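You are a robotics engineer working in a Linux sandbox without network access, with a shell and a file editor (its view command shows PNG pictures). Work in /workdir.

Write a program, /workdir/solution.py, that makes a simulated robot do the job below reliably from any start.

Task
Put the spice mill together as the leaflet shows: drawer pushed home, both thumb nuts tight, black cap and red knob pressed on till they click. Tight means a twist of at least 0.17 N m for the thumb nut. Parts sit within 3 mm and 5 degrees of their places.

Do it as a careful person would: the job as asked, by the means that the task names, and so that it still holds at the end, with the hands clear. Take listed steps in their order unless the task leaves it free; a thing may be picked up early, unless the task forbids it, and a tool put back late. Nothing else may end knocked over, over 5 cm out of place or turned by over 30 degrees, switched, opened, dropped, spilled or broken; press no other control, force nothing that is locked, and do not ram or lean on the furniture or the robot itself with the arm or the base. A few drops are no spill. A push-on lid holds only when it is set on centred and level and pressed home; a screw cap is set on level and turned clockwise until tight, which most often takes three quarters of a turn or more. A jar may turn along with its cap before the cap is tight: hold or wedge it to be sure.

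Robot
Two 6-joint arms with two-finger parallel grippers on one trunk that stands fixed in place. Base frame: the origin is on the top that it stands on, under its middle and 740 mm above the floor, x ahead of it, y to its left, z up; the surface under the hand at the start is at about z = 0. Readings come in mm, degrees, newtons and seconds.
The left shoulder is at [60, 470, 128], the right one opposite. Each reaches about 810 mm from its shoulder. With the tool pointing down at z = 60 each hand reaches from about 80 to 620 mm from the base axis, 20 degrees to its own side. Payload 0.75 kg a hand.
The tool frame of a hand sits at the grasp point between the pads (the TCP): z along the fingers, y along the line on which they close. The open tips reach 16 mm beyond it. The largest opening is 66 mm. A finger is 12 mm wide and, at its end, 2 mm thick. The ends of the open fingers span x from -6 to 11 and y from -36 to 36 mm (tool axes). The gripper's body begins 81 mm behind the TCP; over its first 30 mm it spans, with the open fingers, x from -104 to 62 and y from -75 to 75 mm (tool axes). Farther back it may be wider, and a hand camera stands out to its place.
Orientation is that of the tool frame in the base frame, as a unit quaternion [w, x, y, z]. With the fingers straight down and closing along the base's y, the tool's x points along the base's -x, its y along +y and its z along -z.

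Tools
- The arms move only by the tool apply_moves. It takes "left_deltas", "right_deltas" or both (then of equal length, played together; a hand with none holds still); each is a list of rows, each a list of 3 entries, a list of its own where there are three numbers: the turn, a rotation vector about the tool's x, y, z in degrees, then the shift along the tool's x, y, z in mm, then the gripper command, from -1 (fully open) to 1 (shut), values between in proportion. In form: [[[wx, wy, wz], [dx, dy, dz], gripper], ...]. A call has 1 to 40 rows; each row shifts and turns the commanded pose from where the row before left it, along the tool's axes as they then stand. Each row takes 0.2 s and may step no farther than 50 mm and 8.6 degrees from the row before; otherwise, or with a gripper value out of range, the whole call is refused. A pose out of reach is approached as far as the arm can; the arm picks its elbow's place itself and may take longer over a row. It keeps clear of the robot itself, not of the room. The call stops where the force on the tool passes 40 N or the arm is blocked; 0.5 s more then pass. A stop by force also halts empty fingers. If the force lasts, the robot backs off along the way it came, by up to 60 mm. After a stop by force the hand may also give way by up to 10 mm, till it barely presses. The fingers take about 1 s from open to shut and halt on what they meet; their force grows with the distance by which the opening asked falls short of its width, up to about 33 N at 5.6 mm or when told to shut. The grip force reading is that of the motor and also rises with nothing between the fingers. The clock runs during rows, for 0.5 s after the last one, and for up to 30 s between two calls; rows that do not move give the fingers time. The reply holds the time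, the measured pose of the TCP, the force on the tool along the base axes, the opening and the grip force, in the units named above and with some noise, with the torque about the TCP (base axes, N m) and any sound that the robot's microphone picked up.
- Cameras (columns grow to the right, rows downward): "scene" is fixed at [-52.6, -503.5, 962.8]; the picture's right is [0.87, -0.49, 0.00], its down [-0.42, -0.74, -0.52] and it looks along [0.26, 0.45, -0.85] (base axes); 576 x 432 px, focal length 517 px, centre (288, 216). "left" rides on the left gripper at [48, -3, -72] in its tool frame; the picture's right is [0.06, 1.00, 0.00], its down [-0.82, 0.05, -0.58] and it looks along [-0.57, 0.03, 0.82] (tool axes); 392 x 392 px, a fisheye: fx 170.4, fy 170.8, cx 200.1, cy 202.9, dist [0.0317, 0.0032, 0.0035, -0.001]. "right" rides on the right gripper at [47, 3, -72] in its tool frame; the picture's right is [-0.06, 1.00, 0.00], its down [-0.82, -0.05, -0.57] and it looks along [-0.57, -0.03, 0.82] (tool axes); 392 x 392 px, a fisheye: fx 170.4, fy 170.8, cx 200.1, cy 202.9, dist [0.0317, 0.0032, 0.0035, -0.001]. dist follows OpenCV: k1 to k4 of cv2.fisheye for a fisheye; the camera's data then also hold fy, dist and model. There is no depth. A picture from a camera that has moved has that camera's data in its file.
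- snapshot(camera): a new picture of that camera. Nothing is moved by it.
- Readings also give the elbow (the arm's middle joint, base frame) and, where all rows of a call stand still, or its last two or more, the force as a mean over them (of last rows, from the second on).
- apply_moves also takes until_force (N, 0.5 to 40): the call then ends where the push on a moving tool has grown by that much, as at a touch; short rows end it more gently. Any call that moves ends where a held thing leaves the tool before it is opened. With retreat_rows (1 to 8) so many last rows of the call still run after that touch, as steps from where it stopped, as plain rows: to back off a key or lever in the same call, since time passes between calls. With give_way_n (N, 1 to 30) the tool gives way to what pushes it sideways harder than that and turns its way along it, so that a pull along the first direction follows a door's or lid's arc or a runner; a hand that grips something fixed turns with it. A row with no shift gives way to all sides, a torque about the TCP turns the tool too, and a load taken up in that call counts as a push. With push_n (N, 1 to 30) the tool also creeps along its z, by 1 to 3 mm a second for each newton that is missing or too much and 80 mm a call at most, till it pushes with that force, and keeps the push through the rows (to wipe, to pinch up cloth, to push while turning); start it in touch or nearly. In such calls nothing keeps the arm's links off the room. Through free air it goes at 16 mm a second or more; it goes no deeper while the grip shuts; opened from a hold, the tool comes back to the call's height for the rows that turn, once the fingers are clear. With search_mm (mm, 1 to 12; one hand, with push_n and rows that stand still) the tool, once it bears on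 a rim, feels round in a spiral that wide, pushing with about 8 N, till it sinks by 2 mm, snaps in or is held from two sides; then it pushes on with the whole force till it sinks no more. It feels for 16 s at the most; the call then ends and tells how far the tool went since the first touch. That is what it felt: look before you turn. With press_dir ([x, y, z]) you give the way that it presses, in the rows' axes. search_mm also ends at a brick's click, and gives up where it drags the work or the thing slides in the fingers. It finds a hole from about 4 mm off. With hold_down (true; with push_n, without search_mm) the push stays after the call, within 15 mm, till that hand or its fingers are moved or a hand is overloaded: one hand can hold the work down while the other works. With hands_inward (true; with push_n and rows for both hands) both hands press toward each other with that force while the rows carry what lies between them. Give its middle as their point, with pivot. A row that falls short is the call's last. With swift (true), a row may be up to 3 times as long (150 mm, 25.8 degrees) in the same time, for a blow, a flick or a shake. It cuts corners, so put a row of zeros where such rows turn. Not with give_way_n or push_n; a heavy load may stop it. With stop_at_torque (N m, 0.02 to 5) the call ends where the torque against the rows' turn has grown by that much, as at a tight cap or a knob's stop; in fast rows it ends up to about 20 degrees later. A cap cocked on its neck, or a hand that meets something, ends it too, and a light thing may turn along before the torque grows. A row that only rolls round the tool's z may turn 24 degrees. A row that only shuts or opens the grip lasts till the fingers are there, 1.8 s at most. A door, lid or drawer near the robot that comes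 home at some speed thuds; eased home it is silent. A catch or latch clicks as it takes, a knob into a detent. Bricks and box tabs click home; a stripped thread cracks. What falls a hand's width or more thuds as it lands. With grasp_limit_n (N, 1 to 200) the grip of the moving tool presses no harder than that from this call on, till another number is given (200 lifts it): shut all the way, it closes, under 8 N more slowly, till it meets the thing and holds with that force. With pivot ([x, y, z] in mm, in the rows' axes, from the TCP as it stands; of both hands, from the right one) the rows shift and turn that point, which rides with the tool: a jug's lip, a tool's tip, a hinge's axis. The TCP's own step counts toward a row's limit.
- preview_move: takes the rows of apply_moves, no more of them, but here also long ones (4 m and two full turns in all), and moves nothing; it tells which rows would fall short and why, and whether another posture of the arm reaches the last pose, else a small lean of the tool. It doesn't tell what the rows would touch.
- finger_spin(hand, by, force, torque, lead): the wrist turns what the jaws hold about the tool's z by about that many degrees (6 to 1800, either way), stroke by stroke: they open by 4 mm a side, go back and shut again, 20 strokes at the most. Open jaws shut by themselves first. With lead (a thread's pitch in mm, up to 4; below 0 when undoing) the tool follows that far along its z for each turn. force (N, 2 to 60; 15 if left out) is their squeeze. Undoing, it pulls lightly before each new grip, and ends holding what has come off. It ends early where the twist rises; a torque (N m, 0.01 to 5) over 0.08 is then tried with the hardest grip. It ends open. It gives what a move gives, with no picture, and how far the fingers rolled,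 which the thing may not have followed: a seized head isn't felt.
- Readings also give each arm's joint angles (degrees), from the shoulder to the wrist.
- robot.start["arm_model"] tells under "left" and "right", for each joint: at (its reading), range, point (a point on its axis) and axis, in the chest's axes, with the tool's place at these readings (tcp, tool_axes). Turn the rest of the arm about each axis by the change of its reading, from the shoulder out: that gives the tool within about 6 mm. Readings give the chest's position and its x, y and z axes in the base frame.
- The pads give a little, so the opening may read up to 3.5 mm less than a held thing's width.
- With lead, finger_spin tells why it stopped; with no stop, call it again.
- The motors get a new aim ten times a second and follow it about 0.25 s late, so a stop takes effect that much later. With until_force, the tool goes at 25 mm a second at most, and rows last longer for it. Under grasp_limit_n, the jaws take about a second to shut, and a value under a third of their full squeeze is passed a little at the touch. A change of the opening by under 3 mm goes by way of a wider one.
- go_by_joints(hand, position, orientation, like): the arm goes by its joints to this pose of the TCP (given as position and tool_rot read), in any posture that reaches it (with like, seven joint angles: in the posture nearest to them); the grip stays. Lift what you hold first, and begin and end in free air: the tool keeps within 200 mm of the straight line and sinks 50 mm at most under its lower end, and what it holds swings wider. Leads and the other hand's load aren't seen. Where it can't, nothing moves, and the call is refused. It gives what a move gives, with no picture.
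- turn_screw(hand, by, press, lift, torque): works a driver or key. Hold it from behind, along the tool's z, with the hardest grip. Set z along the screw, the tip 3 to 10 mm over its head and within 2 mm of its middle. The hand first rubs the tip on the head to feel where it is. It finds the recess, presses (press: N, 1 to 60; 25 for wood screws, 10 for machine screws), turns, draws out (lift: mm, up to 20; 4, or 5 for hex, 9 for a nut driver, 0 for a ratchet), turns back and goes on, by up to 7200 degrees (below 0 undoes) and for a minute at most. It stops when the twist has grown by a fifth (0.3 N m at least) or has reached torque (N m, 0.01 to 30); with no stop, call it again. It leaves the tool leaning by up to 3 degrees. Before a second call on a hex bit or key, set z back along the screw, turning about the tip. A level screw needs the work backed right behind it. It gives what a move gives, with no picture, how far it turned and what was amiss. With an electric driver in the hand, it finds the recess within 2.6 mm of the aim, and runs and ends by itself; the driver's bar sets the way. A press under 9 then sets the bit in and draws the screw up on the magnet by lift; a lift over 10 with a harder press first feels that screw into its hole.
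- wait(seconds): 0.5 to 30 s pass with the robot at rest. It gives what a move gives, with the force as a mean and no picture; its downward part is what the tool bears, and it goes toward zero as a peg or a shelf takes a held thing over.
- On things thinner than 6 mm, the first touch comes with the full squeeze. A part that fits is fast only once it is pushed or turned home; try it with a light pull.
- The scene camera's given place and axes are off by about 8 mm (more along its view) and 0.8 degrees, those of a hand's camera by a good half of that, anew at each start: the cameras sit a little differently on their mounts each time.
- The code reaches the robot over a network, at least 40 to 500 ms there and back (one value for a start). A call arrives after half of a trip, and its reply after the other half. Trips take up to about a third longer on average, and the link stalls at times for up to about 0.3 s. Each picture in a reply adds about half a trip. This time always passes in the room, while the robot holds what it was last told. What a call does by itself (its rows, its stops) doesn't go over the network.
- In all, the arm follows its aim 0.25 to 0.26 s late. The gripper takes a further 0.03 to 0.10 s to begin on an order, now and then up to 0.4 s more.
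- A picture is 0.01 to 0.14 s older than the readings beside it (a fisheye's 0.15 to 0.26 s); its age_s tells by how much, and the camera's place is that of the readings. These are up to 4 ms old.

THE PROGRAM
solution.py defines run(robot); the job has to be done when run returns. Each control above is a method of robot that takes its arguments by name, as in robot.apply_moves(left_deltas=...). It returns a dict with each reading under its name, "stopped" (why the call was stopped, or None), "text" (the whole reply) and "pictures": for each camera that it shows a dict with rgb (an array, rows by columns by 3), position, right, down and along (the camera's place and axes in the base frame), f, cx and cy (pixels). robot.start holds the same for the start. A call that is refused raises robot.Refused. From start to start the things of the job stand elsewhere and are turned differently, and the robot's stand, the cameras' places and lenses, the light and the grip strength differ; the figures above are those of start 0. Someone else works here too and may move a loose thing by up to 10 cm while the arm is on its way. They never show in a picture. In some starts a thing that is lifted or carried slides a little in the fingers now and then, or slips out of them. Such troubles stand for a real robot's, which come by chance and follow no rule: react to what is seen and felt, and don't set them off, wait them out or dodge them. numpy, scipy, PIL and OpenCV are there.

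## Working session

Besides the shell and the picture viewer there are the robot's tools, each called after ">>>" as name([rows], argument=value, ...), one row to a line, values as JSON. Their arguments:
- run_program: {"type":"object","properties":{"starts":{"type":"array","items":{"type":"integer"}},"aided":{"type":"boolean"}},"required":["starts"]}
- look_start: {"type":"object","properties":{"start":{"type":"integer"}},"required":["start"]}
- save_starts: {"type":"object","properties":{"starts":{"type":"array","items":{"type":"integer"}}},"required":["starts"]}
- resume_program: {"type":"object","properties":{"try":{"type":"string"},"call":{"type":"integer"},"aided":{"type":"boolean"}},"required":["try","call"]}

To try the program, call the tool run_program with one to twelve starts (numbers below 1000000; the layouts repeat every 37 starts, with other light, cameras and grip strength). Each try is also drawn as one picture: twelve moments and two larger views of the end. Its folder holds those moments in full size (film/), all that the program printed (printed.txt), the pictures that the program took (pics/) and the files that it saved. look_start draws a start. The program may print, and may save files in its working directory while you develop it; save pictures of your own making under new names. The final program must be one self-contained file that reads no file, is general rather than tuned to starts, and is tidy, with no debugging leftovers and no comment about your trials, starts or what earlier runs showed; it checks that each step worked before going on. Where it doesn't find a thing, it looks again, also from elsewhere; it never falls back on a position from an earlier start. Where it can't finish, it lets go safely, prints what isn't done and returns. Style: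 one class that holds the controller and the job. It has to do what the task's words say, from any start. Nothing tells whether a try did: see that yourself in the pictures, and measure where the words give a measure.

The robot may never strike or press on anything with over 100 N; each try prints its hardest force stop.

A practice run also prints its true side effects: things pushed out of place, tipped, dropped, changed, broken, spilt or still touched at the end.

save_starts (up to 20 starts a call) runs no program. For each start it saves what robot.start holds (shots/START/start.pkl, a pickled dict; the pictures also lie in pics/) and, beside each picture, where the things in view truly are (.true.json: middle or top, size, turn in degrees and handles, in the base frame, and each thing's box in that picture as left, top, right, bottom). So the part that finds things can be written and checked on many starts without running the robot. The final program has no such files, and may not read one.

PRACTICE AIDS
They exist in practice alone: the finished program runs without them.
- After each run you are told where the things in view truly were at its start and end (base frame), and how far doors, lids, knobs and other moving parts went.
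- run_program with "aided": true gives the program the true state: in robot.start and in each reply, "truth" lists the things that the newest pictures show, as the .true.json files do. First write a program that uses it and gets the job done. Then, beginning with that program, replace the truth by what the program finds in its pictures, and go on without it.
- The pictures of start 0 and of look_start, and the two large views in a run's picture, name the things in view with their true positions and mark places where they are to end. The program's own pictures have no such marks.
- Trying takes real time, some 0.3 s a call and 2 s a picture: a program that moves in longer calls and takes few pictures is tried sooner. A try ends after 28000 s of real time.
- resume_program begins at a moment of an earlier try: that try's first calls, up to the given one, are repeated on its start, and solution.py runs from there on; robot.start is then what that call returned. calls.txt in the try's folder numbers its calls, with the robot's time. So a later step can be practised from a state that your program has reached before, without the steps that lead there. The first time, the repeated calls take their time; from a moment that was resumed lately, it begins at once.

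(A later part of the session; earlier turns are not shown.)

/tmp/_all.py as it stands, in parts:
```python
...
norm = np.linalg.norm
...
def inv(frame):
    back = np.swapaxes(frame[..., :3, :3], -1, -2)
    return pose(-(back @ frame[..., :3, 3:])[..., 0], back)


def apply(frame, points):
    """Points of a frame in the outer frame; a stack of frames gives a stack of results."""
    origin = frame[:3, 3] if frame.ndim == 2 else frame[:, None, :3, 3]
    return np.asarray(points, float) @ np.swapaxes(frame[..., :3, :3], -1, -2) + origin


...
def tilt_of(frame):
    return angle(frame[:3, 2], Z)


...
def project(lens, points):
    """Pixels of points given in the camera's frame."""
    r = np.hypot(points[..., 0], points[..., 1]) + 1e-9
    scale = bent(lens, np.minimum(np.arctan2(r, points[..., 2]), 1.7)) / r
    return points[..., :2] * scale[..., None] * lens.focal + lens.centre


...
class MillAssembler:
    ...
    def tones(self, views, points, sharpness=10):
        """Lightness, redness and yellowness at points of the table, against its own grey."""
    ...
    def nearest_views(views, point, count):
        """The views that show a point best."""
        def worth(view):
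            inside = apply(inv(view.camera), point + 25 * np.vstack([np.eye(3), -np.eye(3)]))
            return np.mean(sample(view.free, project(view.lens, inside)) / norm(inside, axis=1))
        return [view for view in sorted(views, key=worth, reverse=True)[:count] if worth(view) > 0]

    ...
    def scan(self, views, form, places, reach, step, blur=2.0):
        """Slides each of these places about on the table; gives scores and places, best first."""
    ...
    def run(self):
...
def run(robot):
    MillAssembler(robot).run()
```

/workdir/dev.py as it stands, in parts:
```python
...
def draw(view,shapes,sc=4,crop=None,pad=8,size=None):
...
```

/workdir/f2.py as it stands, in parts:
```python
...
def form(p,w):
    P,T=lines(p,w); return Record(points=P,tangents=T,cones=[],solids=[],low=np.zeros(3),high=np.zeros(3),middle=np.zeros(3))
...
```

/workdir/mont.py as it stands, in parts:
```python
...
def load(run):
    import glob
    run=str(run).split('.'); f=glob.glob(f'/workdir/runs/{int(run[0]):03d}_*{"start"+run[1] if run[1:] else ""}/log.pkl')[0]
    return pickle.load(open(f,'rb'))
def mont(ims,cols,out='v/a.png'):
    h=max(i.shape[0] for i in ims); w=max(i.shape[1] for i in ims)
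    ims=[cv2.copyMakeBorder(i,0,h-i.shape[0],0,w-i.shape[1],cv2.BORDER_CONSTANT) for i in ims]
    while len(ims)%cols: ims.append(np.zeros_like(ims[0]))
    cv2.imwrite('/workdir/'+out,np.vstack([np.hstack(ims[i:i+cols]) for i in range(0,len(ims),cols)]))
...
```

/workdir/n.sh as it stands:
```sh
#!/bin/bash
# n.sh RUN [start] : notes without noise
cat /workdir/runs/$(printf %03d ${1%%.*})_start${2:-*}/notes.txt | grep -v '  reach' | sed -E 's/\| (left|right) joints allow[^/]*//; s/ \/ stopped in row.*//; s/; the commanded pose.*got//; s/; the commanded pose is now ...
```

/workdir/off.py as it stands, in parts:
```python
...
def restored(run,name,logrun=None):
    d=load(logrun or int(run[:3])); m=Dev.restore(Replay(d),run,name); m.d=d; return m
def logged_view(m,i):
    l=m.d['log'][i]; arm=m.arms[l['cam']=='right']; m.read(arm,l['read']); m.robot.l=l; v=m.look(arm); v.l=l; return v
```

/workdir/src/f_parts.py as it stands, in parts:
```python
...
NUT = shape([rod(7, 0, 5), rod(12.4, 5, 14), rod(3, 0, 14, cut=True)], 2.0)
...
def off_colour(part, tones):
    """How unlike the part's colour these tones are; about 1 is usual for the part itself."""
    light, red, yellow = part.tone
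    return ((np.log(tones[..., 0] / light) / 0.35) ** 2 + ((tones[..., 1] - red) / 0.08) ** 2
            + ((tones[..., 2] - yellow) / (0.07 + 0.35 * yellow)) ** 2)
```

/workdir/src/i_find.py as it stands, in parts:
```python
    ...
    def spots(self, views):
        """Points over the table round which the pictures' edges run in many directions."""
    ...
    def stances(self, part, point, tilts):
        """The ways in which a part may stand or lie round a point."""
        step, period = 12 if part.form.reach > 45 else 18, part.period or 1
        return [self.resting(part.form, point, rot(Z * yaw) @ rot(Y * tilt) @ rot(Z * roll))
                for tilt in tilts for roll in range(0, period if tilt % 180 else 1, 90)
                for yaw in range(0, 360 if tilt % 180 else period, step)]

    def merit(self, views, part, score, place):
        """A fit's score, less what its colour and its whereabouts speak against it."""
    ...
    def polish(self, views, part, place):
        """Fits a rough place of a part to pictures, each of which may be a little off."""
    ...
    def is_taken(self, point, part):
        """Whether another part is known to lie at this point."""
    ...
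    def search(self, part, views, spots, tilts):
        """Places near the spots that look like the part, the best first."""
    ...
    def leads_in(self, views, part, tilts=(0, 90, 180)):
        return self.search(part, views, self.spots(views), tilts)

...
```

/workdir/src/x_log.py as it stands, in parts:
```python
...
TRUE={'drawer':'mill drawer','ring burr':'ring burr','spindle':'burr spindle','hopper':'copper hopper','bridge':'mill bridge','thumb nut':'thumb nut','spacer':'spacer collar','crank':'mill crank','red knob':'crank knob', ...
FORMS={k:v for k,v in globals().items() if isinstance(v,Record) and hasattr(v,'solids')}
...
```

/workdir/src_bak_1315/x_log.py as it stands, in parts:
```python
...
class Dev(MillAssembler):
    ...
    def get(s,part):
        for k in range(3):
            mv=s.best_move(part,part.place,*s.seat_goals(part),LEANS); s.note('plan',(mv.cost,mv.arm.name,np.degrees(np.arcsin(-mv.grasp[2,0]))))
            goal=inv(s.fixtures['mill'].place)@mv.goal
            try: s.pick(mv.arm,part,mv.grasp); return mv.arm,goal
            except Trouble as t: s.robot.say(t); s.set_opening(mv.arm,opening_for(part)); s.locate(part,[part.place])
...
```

```bash
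cd /workdir && W=150 ./n.sh 37 5 | awk '$1>=640 && $1<=800' | grep -vE "close_in|^ call" | cut -d' ' -f2- | cut -c1-125 | head -60; W=130 ./n.sh 37 2 | grep -E "crank (first|second)" | cut -d' ' -f2- | awk 'NR<=8'; W=130 ./n.sh 37 2 | grep -E "crank (first|second)" | cut -d' ' -f2- | tail -3
```

```text
p222 984s stroke 120.00 False 22.90 [ 0.32 -5.27 -1.41]
p222 990s stroke 120.00 False 22.80 [ 0.25 -5.35 -0.54]
p222 995s stroke 120.00 False 22.90 [ 0.95 -4.28 -1.83]
p222 1001s stroke 120.00 False 22.60 [ 0.79 -4.52 -1.82]
p222 1004s recentre [-0.14 0.14 2.98] [-0.39 -0.75 -0.26]
p222 1007s stroke 120.00 False 23.30 [ 2.28 -1.74 -1.03]
p222 1010s recentre [ 1.92 -2.09 2.67] [ 1.55 -1.63 1.88]
p222 1011s recentre [ 1.55 -1.63 1.88] [ 0.89 -0.76 -0.9 ]
p222 1014s stroke 120.00 False 22.90 [ 1.69 -2.57 1.45]
p222 1020s stroke 120.00 False 23.90 [ 1.26 -3.95 2.08]
p222 1023s recentre [-3.26 0.28 -5.44] [-1.05 1.71 -0.44]
p222 1026s stroke 120.00 True 23.30 [-2.34 -4.9 -1.28]
p222 1030s recentre [4.61 1.36 1.51] [ 0.55 -0.9 2.4 ]
p223 1030s thumb nut inspect 0.42 [-0.31 0.03 0.42 -0.19 -0.56 0.03] true[-41.9 0.3 142. ] y-148 t0
p223 1035s stroke 48 True 21.90 [-0.62 0.03 -2.76]
p224 1037s thumb nut inspect 0.41 [-0.36 0.06 0.44 0.23 -0.37 -0.01] true[-41.9 0.3 142. ] y-153 t0
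p224 1039s recentre [-0.53 -0.33 3.32] [ 0.16 -0.96 2.69]
p224 1040s recentre [ 0.16 -0.96 2.69] [ 0.56 -0.56 2.31]
p224 1043s stroke 48 True 22.40 [-0.26 0.65 -2.16]
p225 1045s thumb nut inspect 0.39 [-0.49 0.07 0.59 0.06 -0.76 0.28] true[-41.9 0.3 142. ] y-154 t0
p225 1048s recentre [-0.06 -0.75 3.18] [-0.73 -0.11 1.07]
p225 1051s stroke 48 True 22.20 [ 0.63 -0.07 0.85]
p226 1053s thumb nut inspect 0.39 [-0.55 0. 0.43 -0.15 -0.64 0.36] true[-41.9 0.3 142. ] y-155 t0
p227 1056s thumb nut inspect 0.48 [-0.48 0.02 0.8 -0.36 -0.87 0.01] true[-41.9 0.3 142. ] y-155 t0
p227 1056s plan 8.89 right True -50.00
p228 1062s thumb nut check 0.38 @[ 436.7 -281.9 12. ] t94.1 err[17. -3. 0.] T90
p229 1065s thumb nut check 0.33 @[ 436.8 -282. 12.9] t92.0 err[17. -3. 1.] T90
p230 1068s thumb nut check 0.32 @[ 435.5 -282.1 12.8] t90.1 err[15. -3. 1.] T90
p230 1069s thumb nut shut 22.40 @[ 435.5 -282.1 12.8] t90.1 err[15. -3. 1.] T90
p231 1071s thumb nut held 0.33 held[4.3 0.2 8.8] ax[43.1 -0.6] true[-41.9 0.3 142. ] y-155 t0
p232 1076s thumb nut measure 0.30 0.25 [ 2. -2.97 28.14] [ 0.56 -2.03 -0.39] held[4.2 0.1 9. ] ax[42.1 -0.6] true[-41.9 0.3 1
p233 1081s thumb nut measure 0.31 0.21 [-0.08 -0.8 -0.6 ] [-0.33 1.08 -0.3 ] held[4.2 0.2 8.9] ax[42.5 -0.6] true[-41.9 0.3 1
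p234 1086s thumb nut measure 0.33 0.21 [-0.54 0.39 0.31] [-0.27 0.12 -0.34] held[4.3 0.1 8.8] ax[42.8 -0.4] true[-41.9 0.3 14
p235 1090s thumb nut measure 0.32 0.20 [ 0.9 -0.07 0.74] [ 0.13 0.42 -0.43] held[4.3 0.1 8.8] ax[42.9 -0.3] true[-41.9 0.3 14
p236 1092s thumb nut measure 0.32 0.18 [1.7 0.33 5.13] [-0.35 -0.91 -0.37] held[4.3 0.2 8.7] ax[42.9 -0.2] true[-41.9 0.3 142
p237 1097s thumb nut measure 0.32 0.19 [-0.75 -0.44 -2.57] [-0.59 -2.06 -0.5 ] held[4.4 0. 8.7] ax[42.9 -0.4] true[-41.9 0.3 
p238 1101s thumb nut inspect 0.36 [ 1.06 -0.19 -2.78 0.16 -1.66 -0.07] true[-41.9 0.3 142. ] y-155 t0 true[ 42.1 0.4 143. ] y
p238 1101s TROUBLE the thumb nut is upside down and slides down its stud
p238 1104s plan 30.27 left False -46.54
p239 1116s thumb nut check 0.35 @[189.6 150.7 145.9] t178.5 err[11. 3. 3.] T180
p240 1119s thumb nut check 0.25 @[189.7 150.8 145.2] t177.3 err[11. 3. 2.] T180
p241 1122s thumb nut check 0.24 @[188.5 148.7 144.2] t178.3 err[10. 1. 1.] T180
p241 1123s thumb nut shut 23.00 @[188.5 148.7 144.2] t178.3 err[10. 1. 1.] T180
p242 1125s thumb nut held 0.22 held[ 1.7 -0.2 12.4] ax[42.5 0.4] true[-41.9 0.3 142. ] y-156 t0 true[ 43.1 0.6 172. ] y7 t180
p244 1142s thumb nut first 0.24 @[129.9 341.5 13.3] t91.3 err[ 8. -1. 1.] T90
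p245 1147s thumb nut second 0.29 @[130.3 340.9 10. ] t91.1 err[ 8. -2. -2.] T90
p245 1147s plan 21.14 left False -88.92
p246 1154s thumb nut check 0.38 @[130.4 340.7 10.8] t90.0 err[ 8. -2. -1.] T90
p247 1158s thumb nut check 0.37 @[130.4 340.2 11.4] t89.2 err[ 8. -3. -1.] T90
p248 1160s thumb nut check 0.34 @[129.9 340.6 12. ] t89.2 err[ 8. -2. 0.] T90
p248 1162s thumb nut shut 21.90 @[129.9 340.6 12. ] t89.2 err[ 8. -2. 0.] T90
p249 1163s thumb nut held 0.37 held[ 3.9 -0.1 8.6] ax[57.3 0.1] true[-41.9 0.3 142. ] y-156 t0
p251 1178s thumb nut first 0.62 @[134.2 334.4 2.7] t14.0 err[ 9. -3. -4.] T0
p252 1182s thumb nut second 0.18 @[133.9 334.7 4.5] t14.0 err[ 30. -50. -2.] T0
p252 1182s plan 4.08 left True -30.00
p253 1188s thumb nut check 0.01 @[149.1 332.9 4.5] t13.9 err[ 45. -52. -2.] T0
p253 1188s TROUBLE the thumb nut is no longer there
p254 1194s thumb nut first -0.14 @[150.7 310.1 11. ] t66.6 err[ 47. -75. 4.] T0
p28 124s crank first 0.26 @[ 319.7 -129.9 12.2] t1.4 err[-33. 23. 1.] T0 y4
p29 128s crank second 0.09 @[ 319.7 -129.8 12.1] t1.2 err[-33. 23. 1.] T0 y4
p30 133s crank first 0.11 @[ 253.2 -379.1 33.6] t24.1 err[-100. -226. 23.] T0 y170
p31 139s crank second 0.13 @[ 254. -378.4 22.6] t87.2 err[ -99. -225. 12.] T0 y-13
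p32 143s crank first 0.10 @[ 298.6 -175.9 10.4] t80.6 err[-54. -23. -1.] T0 y167
p33 149s crank second 0.09 @[ 302.3 -176.4 10.5] t77.2 err[-51. -23. -0.] T0 y-13
p36 168s crank first 0.08 @[ 365.7 -191.8 7.5] t90.4 err[ 13. -39. -3.] T0 y-12
p37 175s crank second 0.08 @[ 359.1 -189.1 12.1] t81.2 err[ 6. -36. 1.] T0 y168
p178 899s crank first -0.00 @[246.4 300.3 10.2] t101.5 err[-107. 453. -1.] T0 y157
p189 961s crank first 0.11 @[ 340.2 -145.2 28. ] t143.5 err[-13. 8. 17.] T0 y172
p190 967s crank second 0.39 @[ 362.5 -152.3 9.4] t2.4 err[ 9. 1. -2.] T0 y2
```

```bash
cd /workdir && sed -n '41,80p' off.py; cat sh.py | head -20; python3 sh.py 37.2 34,35,189,190 392 4 0,0,392,392 raw
```

```text
    for v in m.views: v.camera=m.tool_at(v.arm,v.q)@v.arm.mount
    return m
KINDS=['mill drawer','ring burr','burr spindle','copper hopper','mill bridge','thumb nut','spacer collar','mill crank','crank knob','spindle cap']
exec(open('/workdir/src/x_log.py').read().replace("open('notes.txt','w')","None"))
def restored(run,name,logrun=None):
    d=load(logrun or int(run[:3])); m=Dev.restore(Replay(d),run,name); m.d=d; return m
def logged_view(m,i):
    l=m.d['log'][i]; arm=m.arms[l['cam']=='right']; m.read(arm,l['read']); m.robot.l=l; v=m.look(arm); v.l=l; return v
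"""sh.py RUN idxs [size] [cols] [crop] : logged pictures with the fitted outlines"""
from off import *
d=load(sys.argv[1]); idx=eval(sys.argv[2]); size=int(sys.argv[3]) if sys.argv[3:] else 500; cols=int(sys.argv[4]) if sys.argv[4:] else 3
crop=eval(sys.argv[5]) if sys.argv[5:] else (60,50,340,330); ims=[]
for i in idx:
    l=d['log'][i]; v=prepare(l['pic'])
    sh=[(globals()[k],p) for k,p in l.get('shapes',[]) if norm(p[:3,3])<330 and p[2,3]>0] if not sys.argv[6:] else []
    im=draw(v,sh,crop=crop,size=size); cv2.putText(im,f"{i} {l['tag']}",(3,14),0,.5,(0,255,255)); ims.append(im)
mont(ims,cols)
```

View /workdir/v/a.png

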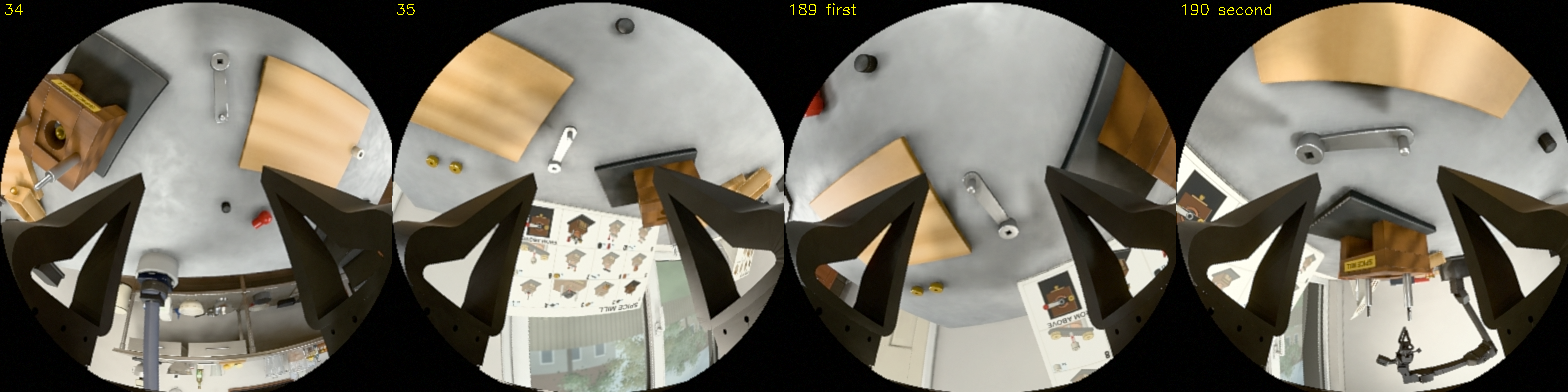

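```bash
cd /workdir && cat src/h_survey.py | sed -n '1,207p' | grep -n "def " ; sed -n '/def look_around/,/^    def survey/p' src/h_survey.py | head -70; sed -n '/def scan/,/^    def [a-z_]*(self.*zzz/p' src/h_survey.py | head -0
```

```text
4:    def tones(self, views, points, sharpness=10):
18:    def table_grey(views):
30:    def best_rectangle(mask, form, yaws):
44:    def covers(self, camera, but=()):
50:    def support(self, views, form, places, blur, covered=False):
59:    def home_in(self, views, form, place, spread, blur, tries=500):
71:    def nearest_views(views, point, count):
73:        def worth(view):
78:    def sight(self, view, thing, slack):
93:    def calibrate(self):
110:        def misfit(x):
135:    def find_fixtures(self):
160:    def add_fixture(self, name, form, place, slack):
165:    def scan(self, views, form, places, reach, step, blur=2.0):
176:    def best_stance(self, form, places, reach):
184:    def look_around(self, arm, height):
193:    def survey(self):
    def look_around(self, arm, height):
        self.take_turn(arm)
        self.set_opening(arm, 66)
        views = []
        for x, y, yaw, lean in SURVEY:
            self.stand(arm, x, y, height + 10 * (x < 350), yaw, lean)
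            views.append(self.look(arm))
        return views

    def survey(self):
```

```bash
cd /workdir && sed -n '1,17p;44,77p;165,207p' src/h_survey.py
cat > b_search.py <<'EOF'
"""b_search.py make RUN.START... | test [regex] : benchmark of the search for a lost part"""
from off import *
import re,os
from multiprocessing import Pool
def cases(run):
    r,s=run.split('.'); name=f'{int(r):03d}_start{s}'; d=load(run); log=d['log']
    lines=[l for l in open(f'runs/{name}/notes.txt') if re.match(r'\d+ p\d+ ',l)]
    tagged={int(l.split()[1][1:]):l for l in lines if re.search(' (first|second) ',l)}
    i=20; seen=collections.Counter()
    while i<len(log):
        j=i
        while j<len(log) and not log[j].get('tag'): j+=1
        idx=list(range(i,j))
        if len(idx)>=2 and j<len(log):
            near=min(tagged,key=lambda k:abs(k-i-0.2)); pn=re.match(r'\d+ p\d+ \d+s (.*) (first|second)',tagged[near])[1]
            for g in ([idx[:2],idx[2:18]] if len(idx) in(10,18,34,50) or len(idx)>50 else [idx[:16]]):
                ts=[t for k in g for t in log[k]['truth'] or [] if t['name']==TRUE[pn]]
                if not ts: continue
                state=[l for l in log[:i] if 'shapes' in l][-1]; things=[(k,state['camera']@p) for k,p in state['shapes']]
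                if pn=='thumb nut':
                    nuts=[apply(p,NUT.middle) for k,p in things if k=='NUT']
                    ts=[t for t in ts if t['centre'][2]<135 and min([norm(t['centre']-n) for n in nuts]+[99])>20] 
                    if not ts: continue
                key=(pn,len(g)>2,tuple(np.round(np.array(ts[0]['centre'])/10))); seen[key]+=1
                if seen[key]<=1: yield dict(run=run,name=name,idx=g,part=pn,truth=ts[0],things=things,all=[t for k in g for t in log[k]['truth'] or []])
        i=j+1
def setup(c,m=None):
    m=m or restored(c['name'],'0',c['run']); vs=[logged_view(m,k) for k in c['idx']]
    for p in m.parts: p.place=None
    part=[p for p in m.parts if p.name==c['part']][-1]
    for k,pl in c['things']:
        if k=='MILL': m.fixtures['mill'].place=pl; continue
        mid=apply(pl,FORMS[k].middle)
        if not any(norm(mid-t['centre'])<30 and t['name']==TRUE[p.name] for t in c['all'] for p in m.parts if p.form is FORMS[k]) and FORMS[k] is part.form: continue
        ps=[p for p in m.parts if p.form is FORMS[k] and p.place is None and p is not part]
        if ps: ps[0].place=pl
    part.lost=True; part.holder=None
    return m,part,vs
def test(run):
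    out=[]; m=None
    for c in CASES:
        if c['run']!=run or not re.search(PAT,c['part']): continue
        m,part,vs=setup(c,m); t0=time.process_time(); t=c['truth']; sp=m.spots(vs)
        leads=m.leads_in(vs,part); ds=[norm(apply(p,part.form.middle)-t['centre']) for p in leads]
        rank=next((k for k,d in enumerate(ds) if d<30),-1); dsp=[norm((p-t['centre'])[:2]) for p,_ in sp]
        k=int(np.argmin(dsp)) if sp else None; eye=min(norm(v.camera[:3,3]-t['centre']) for v in vs)
        out.append((rank,len(vs),eye,f"{run} p{c['idx'][0]} n{len(vs)} {c['part'][:7]} {np.array(t['centre']).astype(int)} T{t['tilt']} eye{eye:.0f} rank {rank}/{len(leads)} spot {k}/{len(sp)} d{dsp[k] if sp else 0:.0f} b{sp[k][1] if sp else 0:.2f} {time.process_time()-t0:.0f}s"))
    return out
import collections
if __name__=='__main__':
    if sys.argv[1]=='make':
        pickle.dump([c for run in sys.argv[2:] for c in cases(run)],open('v/search.pkl','wb'))
    CASES=pickle.load(open('v/search.pkl','rb')); print(len(CASES),'cases')
    if sys.argv[1]=='test':
        PAT=sys.argv[2] if sys.argv[2:] else '.'
        with Pool(4) as p: res=sum(p.map(test,sorted({c['run'] for c in CASES}),1),[])
        open('v/search.txt','w').write('\n'.join(r[3] for r in res))
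        for big in (0,1):
            rs=[r for r in res if (r[1]>2)==big and (big or r[2]<330)]; print('wide' if big else 'local',len(rs),'first',sum(r[0]==0 for r in rs),'top3',sum(0<=r[0]<3 for r in rs))
        for r in res:
            if r[0]!=0 and (r[1]>2 or r[2]<330): print(r[3])
EOF
nproc; free -g | head -2; time python3 b_search.py make 36.0 36.1 36.3 36.6 36.9 36.10 37.2 37.5 37.14 37.19 35.15 35.23 && time python3 b_search.py test
```

```text
    # ------------------------------------------------------------ surveying the table

    def tones(self, views, points, sharpness=10):
        """Lightness, redness and yellowness at points of the table, against its own grey."""
        total, weights = 0.0, 1e-9
        for view in views:
            inside = apply(inv(view.camera), points).astype(np.float32)
            pixels = project(view.lens, inside)
            weight = sample(view.free, pixels) * (200 / norm(inside, axis=-1)) ** sharpness
            total = total + sample(view.rgb, pixels) / view.arm.grey * weight[..., None]
            weights = weights + weight
        r, g, b = np.moveaxis(total / weights[..., None], -1, 0) + 0.03
        tone = np.stack([(r + g + b) / 3, (r - g) / (r + g), (g - b) / (g + b)], -1)
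        return np.where(weights[..., None] > 1e-6, tone, (1, 0, 0))

    @staticmethod
    def covers(self, camera, but=()):
        """The tall things that may hide others, in a camera's frame."""
        things = [self.fixtures.get('mill')] + [part for part in self.parts if part.seated]
        return [(thing.form, inv(camera) @ thing.place) for thing in things
                if thing is not None and not any(thing is other for other in but)]

    def support(self, views, form, places, blur, covered=False):
        """How well the pictures' edges bear out each of a stack of like places."""
        total, count = 0.0, 12.0
        for view in views:
            covers = self.covers(view.camera) if covered else ()
            score, seen = outline_scores(view, form, inv(view.camera) @ places, blur, covers)
            total, count = total + score, count + 0.5 * (seen + seen.max())
        return total / count

    def home_in(self, views, form, place, spread, blur, tries=500):
        """Random search round a place, narrowing; spread is for shifts and turns."""
        for scale in (1.0, 0.55, 0.3):
            steps = self.random.normal(size=(tries, 6)) * spread * scale
            steps[0] = 0
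            middle, turns = apply(place, form.middle), rot(steps[:, 3:])
            places = pose(middle + steps[:, :3] - turns @ middle, turns) @ place
            scores = self.support(views, form, places, round(max(0.7, blur * scale), 1))
            place = places[scores.argmax()]
        return place, scores.max()

    @staticmethod
    def nearest_views(views, point, count):
        """The views that show a point best."""
        def worth(view):
            inside = apply(inv(view.camera), point + 25 * np.vstack([np.eye(3), -np.eye(3)]))
            return np.mean(sample(view.free, project(view.lens, inside)) / norm(inside, axis=1))
        return [view for view in sorted(views, key=worth, reverse=True)[:count] if worth(view) > 0]

    def scan(self, views, form, places, reach, step, blur=2.0):
        """Slides each of these places about on the table; gives scores and places, best first."""
        span = np.arange(-reach, reach + 0.1, step)
        slides = pose(np.stack(np.meshgrid(span, span, [0]), -1).reshape(-1, 3))
        slides = slides[np.argsort(norm(slides[:, :3, 3], axis=1))]
        found = []
        for place in places:
            scores = self.support(views, form, slides @ place, blur)
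            found.append((scores.max(), slides[scores.argmax()] @ place))
        return sorted(found, key=lambda entry: -entry[0])

    def best_stance(self, form, places, reach):
        """The best of these upright places of a fixture."""
        middle = np.mean([apply(place, form.middle * (1, 1, 0)) for place in places], axis=0)
        views = self.nearest_views(self.views, middle, 5)
        found = [self.home_in(views, form, place, np.array([3, 3, 0, 0, 0, 3]), 2.0, 200)
                 for _, place in self.scan(views, form, places, reach, 4)[:5]]
        return max(found, key=lambda entry: entry[1])[0]

    def look_around(self, arm, height):
        self.take_turn(arm)
        self.set_opening(arm, 66)
        views = []
        for x, y, yaw, lean in SURVEY:
            self.stand(arm, x, y, height + 10 * (x < 350), yaw, lean)
            views.append(self.look(arm))
        return views

    def survey(self):
        for arm in self.arms:
            self.stand(arm, *PARK)
        for arm in self.arms:
            first = prepare(self.robot.start['pictures'][arm.name])
            first.width = self.robot.start[arm.name + '_width']
            self.set_opening(arm, 20)
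            second = prepare(self.robot.snapshot(camera=arm.name)['pictures'][arm.name])
            second.width = arm.width
            arm.mount, _ = find_mount([first, second], arm.mount)
            self.views += self.look_around(arm, 200)
            arm.grey = self.table_grey(self.views[-len(SURVEY):])
        self.find_fixtures()
        self.fixtures['other work'] = Record(form=OTHER_WORK,
                                             place=shift(y=self.fixtures['works board'].place[1, 3]))
2
               total        used        free      shared  buff/cache   available
Mem:               3           0           2           0           1           3
147 cases
147 cases
local 99 first 68 top3 73
wide 42 first 15 top3 16
36.0 p74 n2 ring bu [309  80  87] T169 eye153 rank -1/0 spot 16/27 d79 b-0.12 1s
36.0 p76 n16 ring bu [309  80  87] T169 eye176 rank -1/4 spot 29/36 d73 b-0.16 2s
36.0 p215 n2 spindle [315  70 104] T77 eye135 rank -1/0 spot 19/21 d68 b-0.17 3s
36.0 p217 n16 spindle [315  70 104] T77 eye162 rank -1/3 spot 30/37 d69 b-0.16 6s
36.0 p561 n2 black c [344  13  23] T87 eye217 rank 1/3 spot 8/15 d14 b-0.13 1s
36.1 p109 n2 ring bu [-11  70  13] T180 eye211 rank -1/2 spot 0/19 d134 b0.00 1s
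36.1 p114 n16 ring bu [-11  70  13] T180 eye341 rank -1/3 spot 0/36 d132 b0.00 2s
36.1 p254 n2 spindle [237  45  88] T75 eye160 rank -1/3 spot 6/11 d45 b-0.11 2s
36.1 p259 n16 spindle [237  45  88] T75 eye211 rank -1/2 spot 21/38 d37 b-0.12 7s
36.1 p402 n2 hopper [414 160  33] T154 eye249 rank -1/0 spot 5/26 d30 b-0.00 1s
36.1 p461 n2 bridge [282  76  85] T180 eye166 rank -1/0 spot 14/20 d70 b-0.12 2s
36.1 p463 n16 bridge [282  76  85] T180 eye192 rank -1/3 spot 33/36 d57 b-0.18 7s
36.1 p613 n2 thumb n [297 100  92] T41 eye160 rank -1/2 spot 20/26 d93 b-0.12 1s
36.1 p619 n16 thumb n [297 100  92] T41 eye179 rank -1/1 spot 15/35 d107 b-0.08 2s
36.1 p782 n2 crank [338  48  26] T0 eye261 rank -1/3 spot 12/31 d43 b-0.06 17s
36.1 p788 n16 crank [338  48  26] T0 eye249 rank -1/2 spot 7/35 d29 b0.00 18s
36.1 p965 n2 black c [ 287 -117    8] T180 eye248 rank 1/5 spot 13/21 d5 b-0.02 1s
36.1 p982 n2 black c [297  -1   8] T180 eye243 rank 2/5 spot 1/22 d6 b0.00 1s
36.10 p64 n2 ring bu [333  -7  87] T50 eye158 rank -1/1 spot 21/23 d72 b-0.18 1s
36.10 p67 n16 ring bu [333  -7  87] T50 eye196 rank -1/1 spot 37/38 d73 b-0.17 3s
36.10 p202 n2 spindle [255  48  18] T106 eye195 rank 2/3 spot 15/30 d6 b-0.08 4s
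36.10 p304 n16 bridge [386  80  26] T90 eye249 rank -1/2 spot 21/40 d20 b-0.11 7s
36.10 p516 n2 crank [ 388 -347   11] T0 eye191 rank -1/3 spot 7/17 d34 b0.00 9s
36.10 p522 n16 crank [ 388 -347   11] T0 eye266 rank -1/5 spot 6/39 d31 b0.00 19s
36.3 p70 n2 ring bu [364  91  28] T0 eye208 rank -1/2 spot 12/28 d26 b-0.06 1s
36.3 p73 n16 ring bu [364  91  28] T0 eye235 rank -1/4 spot 20/42 d30 b-0.09 3s
36.3 p103 n2 ring bu [327  20  91] T47 eye158 rank -1/1 spot 27/30 d56 b-0.17 2s
36.3 p106 n16 ring bu [327  20  91] T47 eye196 rank -1/2 spot 39/40 d57 b-0.18 3s
36.3 p285 n2 bridge [350  40  85] T0 eye157 rank -1/2 spot 23/29 d40 b-0.13 5s
36.3 p288 n16 bridge [350  40  85] T0 eye191 rank -1/2 spot 26/36 d43 b-0.13 6s
36.3 p361 n2 spacer [319   3  72] T17 eye189 rank -1/3 spot 29/36 d79 b-0.15 1s
36.3 p366 n16 spacer [319   3  72] T17 eye221 rank -1/2 spot 25/36 d75 b-0.13 2s
36.3 p520 n2 crank [ 401 -177   21] T0 eye325 rank -1/3 spot 6/33 d25 b-0.02 18s
36.3 p564 n16 red kno [143 -34  11] T80 eye241 rank -1/0 spot 2/39 d5 b0.00 1s
36.3 p696 n2 black c [412 -66  13] T81 eye223 rank -1/4 spot 2/13 d11 b0.00 1s
36.3 p702 n16 black c [412 -66  13] T81 eye265 rank -1/4 spot 6/37 d12 b0.00 2s
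36.6 p90 n15 spindle [241 154   9] T96 eye247 rank -1/1 spot 25/43 d23 b-0.10 6s
36.6 p157 n16 hopper [-1336   960  -713] T78 eye1918 rank -1/2 spot 38/39 d1649 b-0.17 2s
36.6 p177 n16 hopper [-1330   922  -713] T78 eye1901 rank -1/3 spot 36/39 d1632 b-0.17 2s
36.6 p284 n2 bridge [241 170  14] T11 eye247 rank -1/1 spot 6/31 d29 b-0.00 4s
36.6 p290 n16 bridge [241 170  14] T11 eye243 rank -1/3 spot 17/42 d1 b-0.08 9s
36.6 p459 n16 red kno [435 -17  15] T69 eye236 rank -1/0 spot 5/42 d6 b0.00 1s
36.6 p562 n2 black c [345  63  23] T89 eye249 rank -1/2 spot 22/25 d66 b-0.18 1s
36.6 p568 n16 black c [345  63  23] T89 eye244 rank -1/4 spot 21/41 d10 b-0.10 2s
36.9 p87 n2 ring bu [511 -17  17] T16 eye266 rank -1/2 spot 12/18 d7 b-0.13 1s
36.9 p91 n16 ring bu [511 -17  17] T16 eye322 rank -1/1 spot 8/38 d21 b0.00 2s
36.9 p227 n2 spindle [135 145   9] T96 eye236 rank 3/4 spot 6/18 d55 b-0.04 2s
36.9 p231 n16 spindle [135 145   9] T96 eye268 rank 1/3 spot 12/40 d49 b-0.04 6s
36.9 p326 n2 bridge [426 192  21] T0 eye177 rank -1/1 spot 7/24 d17 b-0.03 5s
36.9 p360 n2 thumb n [ 279 -259   17] T0 eye200 rank -1/3 spot 17/21 d77 b-0.15 0s
36.9 p387 n2 thumb n [ 92 102   7] T180 eye283 rank -1/4 spot 0/25 d79 b0.00 1s
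36.9 p392 n16 thumb n [ 92 102   7] T180 eye285 rank -1/0 spot 0/40 d1 b0.00 2s
37.2 p34 n2 crank [ 353 -153   11] T0 eye227 rank -1/3 spot 4/13 d28 b-0.00 7s
37.2 p40 n16 crank [ 353 -153   11] T0 eye246 rank -1/3 spot 12/39 d28 b-0.01 16s
37.5 p66 n2 spindle [347 156   9] T96 eye220 rank -1/1 spot 12/14 d50 b-0.16 3s
37.5 p92 n2 spindle [351 109   9] T96 eye232 rank 2/3 spot 8/18 d25 b-0.05 3s
37.5 p255 n2 thumb n [104 385   7] T0 eye228 rank -1/0 spot 8/9 d137 b-0.17 0s
37.5 p257 n16 thumb n [104 385   7] T0 eye319 rank -1/3 spot 24/32 d138 b-0.15 2s
real	0m3.888s
user	0m1.906s
sys	0m1.934s

real	4m27.031s
user	8m35.816s
sys	0m3.090s
```

```bash
cd /workdir && ls runs/037_start2 runs/037_start2/film | head -30 | tr '\n' ' '; python3 - <<'EOF'
import pickle,cv2,numpy as np
ims=[pickle.load(open(f'runs/037_start{s}/log.pkl','rb'))['start']['pictures']['scene']['rgb'][...,::-1] for s in (2,5)]
cv2.imwrite('v/a.png',np.hstack(ims))
EOF
```

```text
runs/037_start2: calls.txt ck_0.pkl ck_1.pkl ck_10.pkl ck_11.pkl ck_2.pkl ck_3.pkl ck_4.pkl ck_5.pkl ck_6.pkl ck_7.pkl ck_8.pkl ck_9.pkl film film.png log.pkl notes.txt pics printed.txt solution.py  runs/037_start2/film: 00_0s.png 01_48s.png 02_117s.png 03_201s.png 04_289s.png 05_456s.png 06_666s.png 
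```

View /workdir/v/a.png

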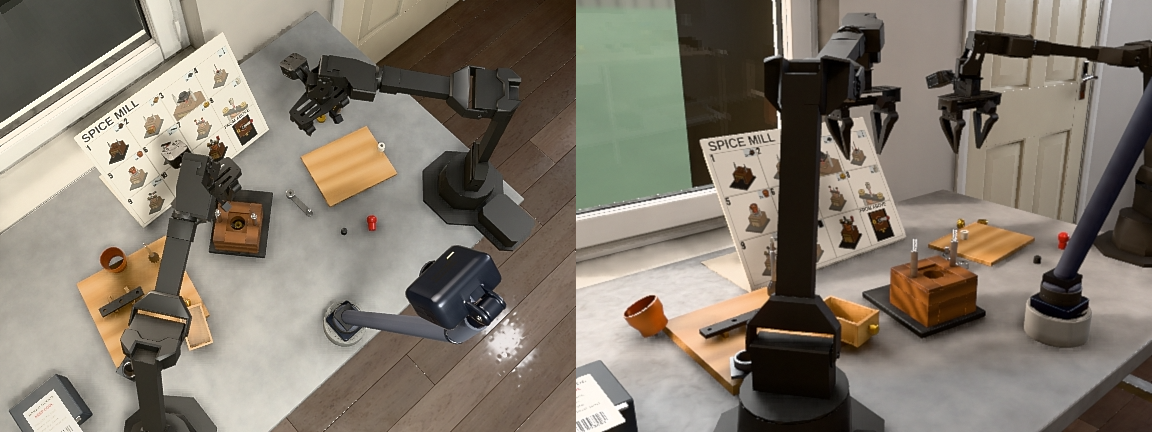

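```bash
cd /workdir && cat > b2.py <<'EOF'
from b_search import *
import b_search
CASES=pickle.load(open('v/search.pkl','rb')); ims=[]
for key in sys.argv[1:]:
    run,p=key.split(':'); c=[c for c in CASES if c['run']==run and c['idx'][0]==int(p)][0]
    m,part,vs=setup(c); t=c['truth']; sp=m.spots(vs); spot,b=min(sp,key=lambda s:norm((s[0]-t['centre'])[:2]))
    near=m.nearest_views(vs,spot,3); patch=np.stack(np.meshgrid(*[np.arange(-12, 13, 4)] * 2, [0]), -1).reshape(-1, 3)
    oc=off_colour(part,m.tones(near,spot+patch,4)).min()
    f=m.scan(near[:2],part.form,m.stances(part,spot,(0,90,180)),*((40,4) if part.form.reach>40 else (15,3)))
    o=f'{key} {part.name} taken {m.is_taken(spot,part)} oc {oc:.1f}'
    for sc,pl in f[:2]:
        me,pp=m.polish(near,part,pl); tone=np.median(m.tones(near,apply(pp,part.form.core),4),axis=0)
        o+=f' | r{sc:.2f} m{m.merit(near,part,sc,pl):.2f} p{me:.2f} t{tilt_of(pp):.0f} d{norm(apply(pp,part.form.middle)-t["centre"]):.0f} {tone}'
    print(o)
    for v in near[:2]:
        u=project(v.lens,apply(inv(v.camera),t['centre'])).astype(int).clip(45,345); ims.append(draw(v,[(part.form,inv(v.camera)@f[0][1])],crop=(u[0]-45,u[1]-45,u[0]+45,u[1]+45),size=250))
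mont(ims,6)
EOF
python3 b2.py 37.2:34 36.3:564 36.9:392 36.3:70 37.5:66 36.3:696 36.6:459 36.10:516 36.9:360
```

```text
37.2:34 crank taken False oc 0.0 | r0.31 m0.31 p0.07 t80 d51 [0.75 0.   0.01] | r0.30 m0.28 p-0.02 t80 d40 [0.75 0.07 0.1 ]
36.3:564 red knob taken False oc 0.2 | r0.40 m0.39 p0.37 t81 d4 [0.71 0.48 0.07] | r0.34 m0.33 p0.36 t81 d4 [0.71 0.48 0.06]
36.9:392 thumb nut taken True oc 0.2 | r0.35 m0.34 p0.18 t22 d3 [1.02 0.07 0.36] | r0.35 m0.44 p0.18 t156 d9 [1.06 0.07 0.3 ]
36.3:70 ring burr taken False oc 0.0 | r0.12 m0.11 p-0.02 t90 d50 [0.64 0.11 0.1 ] | r0.11 m0.10 p0.01 t99 d49 [0.66 0.06 0.05]
37.5:66 spindle taken False oc 6.2 | r0.23 m0.08 p-0.07 t91 d14 [ 1.15 -0.01 -0.01] | r0.23 m0.08 p-0.06 t92 d68 [ 1.   -0.01 -0.01]
36.3:696 black cap taken True oc 0.1 | r0.26 m0.24 p0.26 t24 d4 [0.39 0.01 0.03] | r0.26 m0.25 p0.26 t80 d3 [0.42 0.01 0.02]
36.6:459 red knob taken True oc 0.7 | r0.32 m0.31 p0.21 t95 d2 [0.57 0.56 0.1 ] | r0.32 m0.30 p0.36 t67 d4 [0.56 0.57 0.09]
36.10:516 crank taken False oc 0.0 | r0.34 m0.17 p-0.01 t94 d57 [1.11 0.12 0.2 ] | r0.34 m0.33 p0.11 t87 d63 [ 1.01 -0.    0.  ]
36.9:360 thumb nut taken True oc 1.4 | r0.15 m0.12 p0.02 t70 d81 [0.74 0.15 0.29] | r0.15 m0.12 p0.02 t93 d85 [0.71 0.15 0.29]
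```

View /workdir/v/a.png

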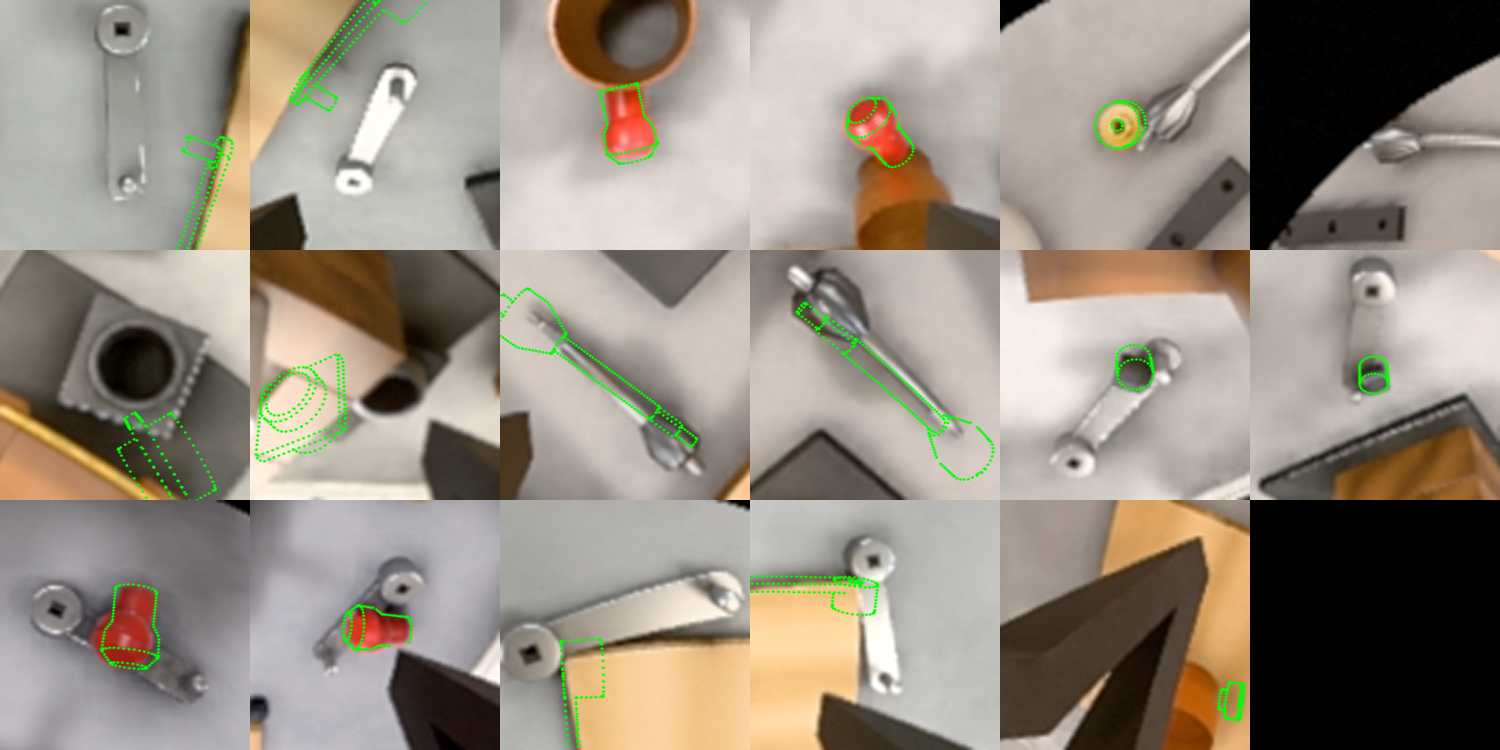

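```bash
cd /workdir && python3 sl.py 37 | cut -c1-150; python3 dr.py 37; W=150 ./n.sh 37 5 | awk '$1>=181 && $1<=470' | grep -E "TROUBLE|plan|second|shut|parked|held|inspect" | cut -d' ' -f2- | cut -c1-105 | awk '!/second (-|0\.0)/'
```

```text
037_start13 534 apply r dt 0.0 calls 0 w 11 pick [254. -24. 158.] from [238. -16. 159.] at [254. -24. 158.] row 6 7 g1.0 None
037_start14 752 apply l dt 0.0 calls 0 w 0 pick [363. -19. 175.] from [367. -18. 166.] at [363. -19. 175.] row 18 18 g1.0 None
037_start14 774 apply l dt 0.0 calls 0 w 0 pick [373.  -4. 166.] from [365. -16. 166.] at [373.  -4. 166.] row 17 18 g1.0 None
037_start14 842 go_by r dt 2.6 calls 2 w 21 pick [175. -61.  20.] from [174. -62.  51.] at [174. -62.  51.] None 0 g1.0 None
037_start19 328 go_by r dt 2.7 calls 2 w 22 pick [ 164. -287.   22.] from [ 163. -289.   50.] at [ 163. -289.   51.] None 0 g1.0 None
037_start5 180 apply l dt 4.4 calls 2 w 7 pick [390. 288. 102.] from [388. 289. 148.] at [299. 174. 203.] row 8 14 g1.0 None
14 p215 crank h51 [147 -73 11] T0 d30 ok s0 
19 p101 thumb n h50 [ 168 -290 12] T90 d5 ok s0 
5 p64 spindle h203 [347 156 9] T96 d51 ok s0 
p64 300s TROUBLE the spindle slipped out of the fingers
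p86 378s spindle second 0.14 @[357.5 152.5 3. ] t95.8 err[11. -4. -6.] T96 y-15
p86 378s plan 7.65 left False 84.25
p89 391s spindle shut 6.90 @[355.7 153.4 5.1] t97.7 err[ 9. -3. -4.] T96 y-8
p116 501s TROUBLE the spindle is nowhere to be seen
p136 570s TROUBLE the spindle is nowhere to be seen
p158 652s TROUBLE the spindle is nowhere to be seen
p176 712s spindle second 0.14 @[360.1 108.4 5.8] t95.9 err[ 9. -1. -3.] T96 y-6
p176 712s plan 20.26 left True -50.00
```

```bash
cd /workdir && W=150 ./n.sh 37 13 | awk '$1>=520 && $1<=545' | grep -vE "close_in|^ call" | cut -d' ' -f1,4- | cut -c1-115; echo; W=150 ./n.sh 37 14 | awk '$1>=744 && $1<=783' | grep -vE "close_in|^ call" | cut -d' ' -f1,4- | cut -c1-115; echo;  W=170 ./n.sh 37 14 | awk '($1>=193 && $1<=205) || ($1>=248 && $1<=262)|| ($1>=330 && $1<=345)' | grep -vE "close_in|^ call" | cut -d' ' -f1,2,5- | sed -E 's/ +/ /g' | cut -c1-150
```

```text
520 stroke 120.00 False 22.70 [ 7.4 -7.04 1.19]
522 stroke 120.00 False 22.90 [ 7.88 -6.19 2.52]
524 recentre [-1.07 0.67 -3.01] [-1.83 0.96 -0.94]
525 stroke 120.00 False 22.70 [ 8.46 -6.86 -0.77]
527 recentre [1.08 1.67 3.34] [-2.15 1.41 0.33]
528 stroke 120.00 False 23.00 [ 9.58 -9.22 -0.57]
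530 stroke 120.00 False 22.70 [10.07 -9.87 -0.15]
532 recentre [ 3.14 -3.21 0.5 ] [-5.53 1.09 1.14]
533 recentre [-5.53 1.09 1.14] [-4.41 1.27 0.67]
534 recentre [-4.41 1.27 0.67] [-4.03 1.18 -0.3 ]
535 stroke 120.00 True 10.70 [-14.29 2.29 2.1 ]
538 recentre [12.39 -5.69 -1.27] [ 5.82 -2.79 -0.23]
539 recentre [ 5.82 -2.79 -0.23] [ 5.69 -2.88 0.29]
540 recentre [ 5.69 -2.88 0.29] [ 5.46 -2.58 0.79]
541 thumb nut inspect 0.33 [ 0.99 -0.3 5.52 -0.43 0.3 -0.06] true[ 42.7 0.5 148. ] y-159 t0 true[-42. -0.3 142. ] y
543 recentre [6.71 3.56 0.26] [-4.07 4.53 0.77]
544 recentre [-4.07 4.53 0.77] [-3.67 1.83 0.07]
545 recentre [-3.67 1.83 0.07] [-1.53 -0.37 0.7 ]

745 recentre [-3.61 -0.44 0.51] [-1.36 1.41 -1.46]
746 stroke 48 False 22.40 [ 2.12 -0.04 2.36]
748 stroke 48 False 22.40 [ 1.32 -0.71 1.03]
750 stroke 48 False 22.40 [ 0.8 -0.39 3.02]
752 recentre [ 0.09 1.19 -4.26] [ 0.66 -0.87 0.2 ]
753 stroke 48 True 0.00 [-2.01 -3.9 -9.66]
756 recentre [-3.76 -3.21 11.11] [-3.77 -3.26 6.51]
757 recentre [-3.77 -3.26 6.51] [-3.83 -3.1 6.17]
758 recentre [-3.83 -3.1 6.17] [ 2.48 3.35 -3.69]
759 thumb nut inspect 0.44 [ 0.1 -0.06 0.07 0.33 0.18 0.03] true[-41.5 0.7 143. ] y179 t0 true[ 41.8 0.2 142. ] y17
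761 recentre [ 1.17 3.36 -6.64] [ 1.92 2.48 -5.64]
762 recentre [ 1.92 2.48 -5.64] [ 0.84 -0.1 0.68]
763 stroke 48 False 22.80 [ 0.61 -0.56 -2.73]
765 stroke 48 True 22.60 [ 0.23 -0.48 -4.57]
768 thumb nut inspect 0.51 [ 0.1 0.02 0.04 0.38 -0.13 0.12] true[-41.5 0.7 142. ] y135 t0 true[ 41.8 0.2 142. ] y17
770 stroke 48 True 22.90 [ 0.93 -0.18 -2.76]
773 thumb nut inspect 0.49 [-0.04 -0.05 0.21 0.44 0.32 -0.1 ] true[-41.5 0.7 142. ] y134 t0 true[ 41.8 0.2 142. ] y
775 stroke 48 True 0.00 [ 6.78 11.98 -3.76]
778 recentre [ 7.15 12.16 1.61] [2.52 5.14 1.31]
779 recentre [2.52 5.14 1.31] [ 3.43 1.78 -0.16]
780 recentre [ 3.43 1.78 -0.16] [ 3.32 1.41 -0.06]
781 thumb nut inspect 0.57 [-0.11 -0.13 0.17 -0.45 0.48 0.02] true[-41.2 0.2 142. ] y133 t0 true[ 42. 0.1 142. ] y1
783 recentre [-11.03 3.52 -1.65] [-7.54 1.68 -1.62]

193 p85 measure 0.39 0.55 [ 0.31 -1.81 1.45] [-0.5 0.1 -0.3] held[2.5 0.1 9.9] ax[ 0.6 -0.2] true[ 0.6 -94.9 36. ] y-180 t3
197 p86 measure 0.38 0.55 [ 0.2 -0.65 0.79] [-0.02 0.04 -0.03] held[2.5 0.1 9.9] ax[ 0.6 -0.1] true[ 0.3 -94. 35. ] y-180 t3
199 p87 measure 0.39 0.54 [ 1.64 -13.41 -1.03] [1.95 0.46 0.49] held[2.9 0.2 9.6] ax[4.1 0.4] true[ 1.2 -89.6 33. ] y-179 t1
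201 p88 measure 0.35 0.55 [ -2.24 -11.1 -1.17] [ 1.13 -0.58 -3.16] held[3.6 0.1 9.4] ax[5.1 0.7] true[ -1.3 -88.4 33. ] y177 t0
205 p88 the drawer does not go into its slot
254 p98 first 0.80 @[149.2 36.4 20.2] t1.8 err[-4. 3. 2.] T0 y0
256 p99 second 0.78 @[149.2 37.1 21.6] t0.4 err[-4. 4. 4.] T0 y1
256 p99 3.49 right True 0.00
259 p100 check 0.47 @[146.4 33.5 17.7] t0.7 err[-7. 0. -0.] T0 y0
330 p116 0.18 0.19 0.39
330 p116 burr measure 0.18 0.39 [ 0.12 0.15 -1.27] [-0.3 -0.11 0.34] held[ 1.8 1.6 12.9] ax[-18.2 -1.9] true[ -2.5 -1.5 136. ] y102 t2
334 p117 0.17 0.19 0.39
334 p117 burr measure 0.17 0.42 [-0.19 -0.12 1.79] [-0.31 -0.1 0.46] held[ 2. 1.6 12.3] ax[-18.3 -2.3] true[ -2.4 -2.5 103. ] y102 t2
336 p118 0.15 0.17 0.39
336 p118 burr measure 0.15 0.43 [-0.52 -1.21 2.62] [-0.93 -0.42 -1.19] held[ 2.4 1.4 11.6] ax[-19.4 -2.9] true[-0.6 -1.2 87. ] y101 t2
340 p119 burr inspect 0.29 [-1.51 -0.73 6.55 -1.01 -0.58 -0.13] true[-0.9 0.8 86. ] y101 t0
343 p120 burr inspect 0.45 [-0.5 -0.15 4.84 -0.83 -0.46 9.9 ] true[-0.9 0.8 86. ] y101 t0
343 p120 the ring burr does not sit right
345 p120 0.98 right True 0.00
```

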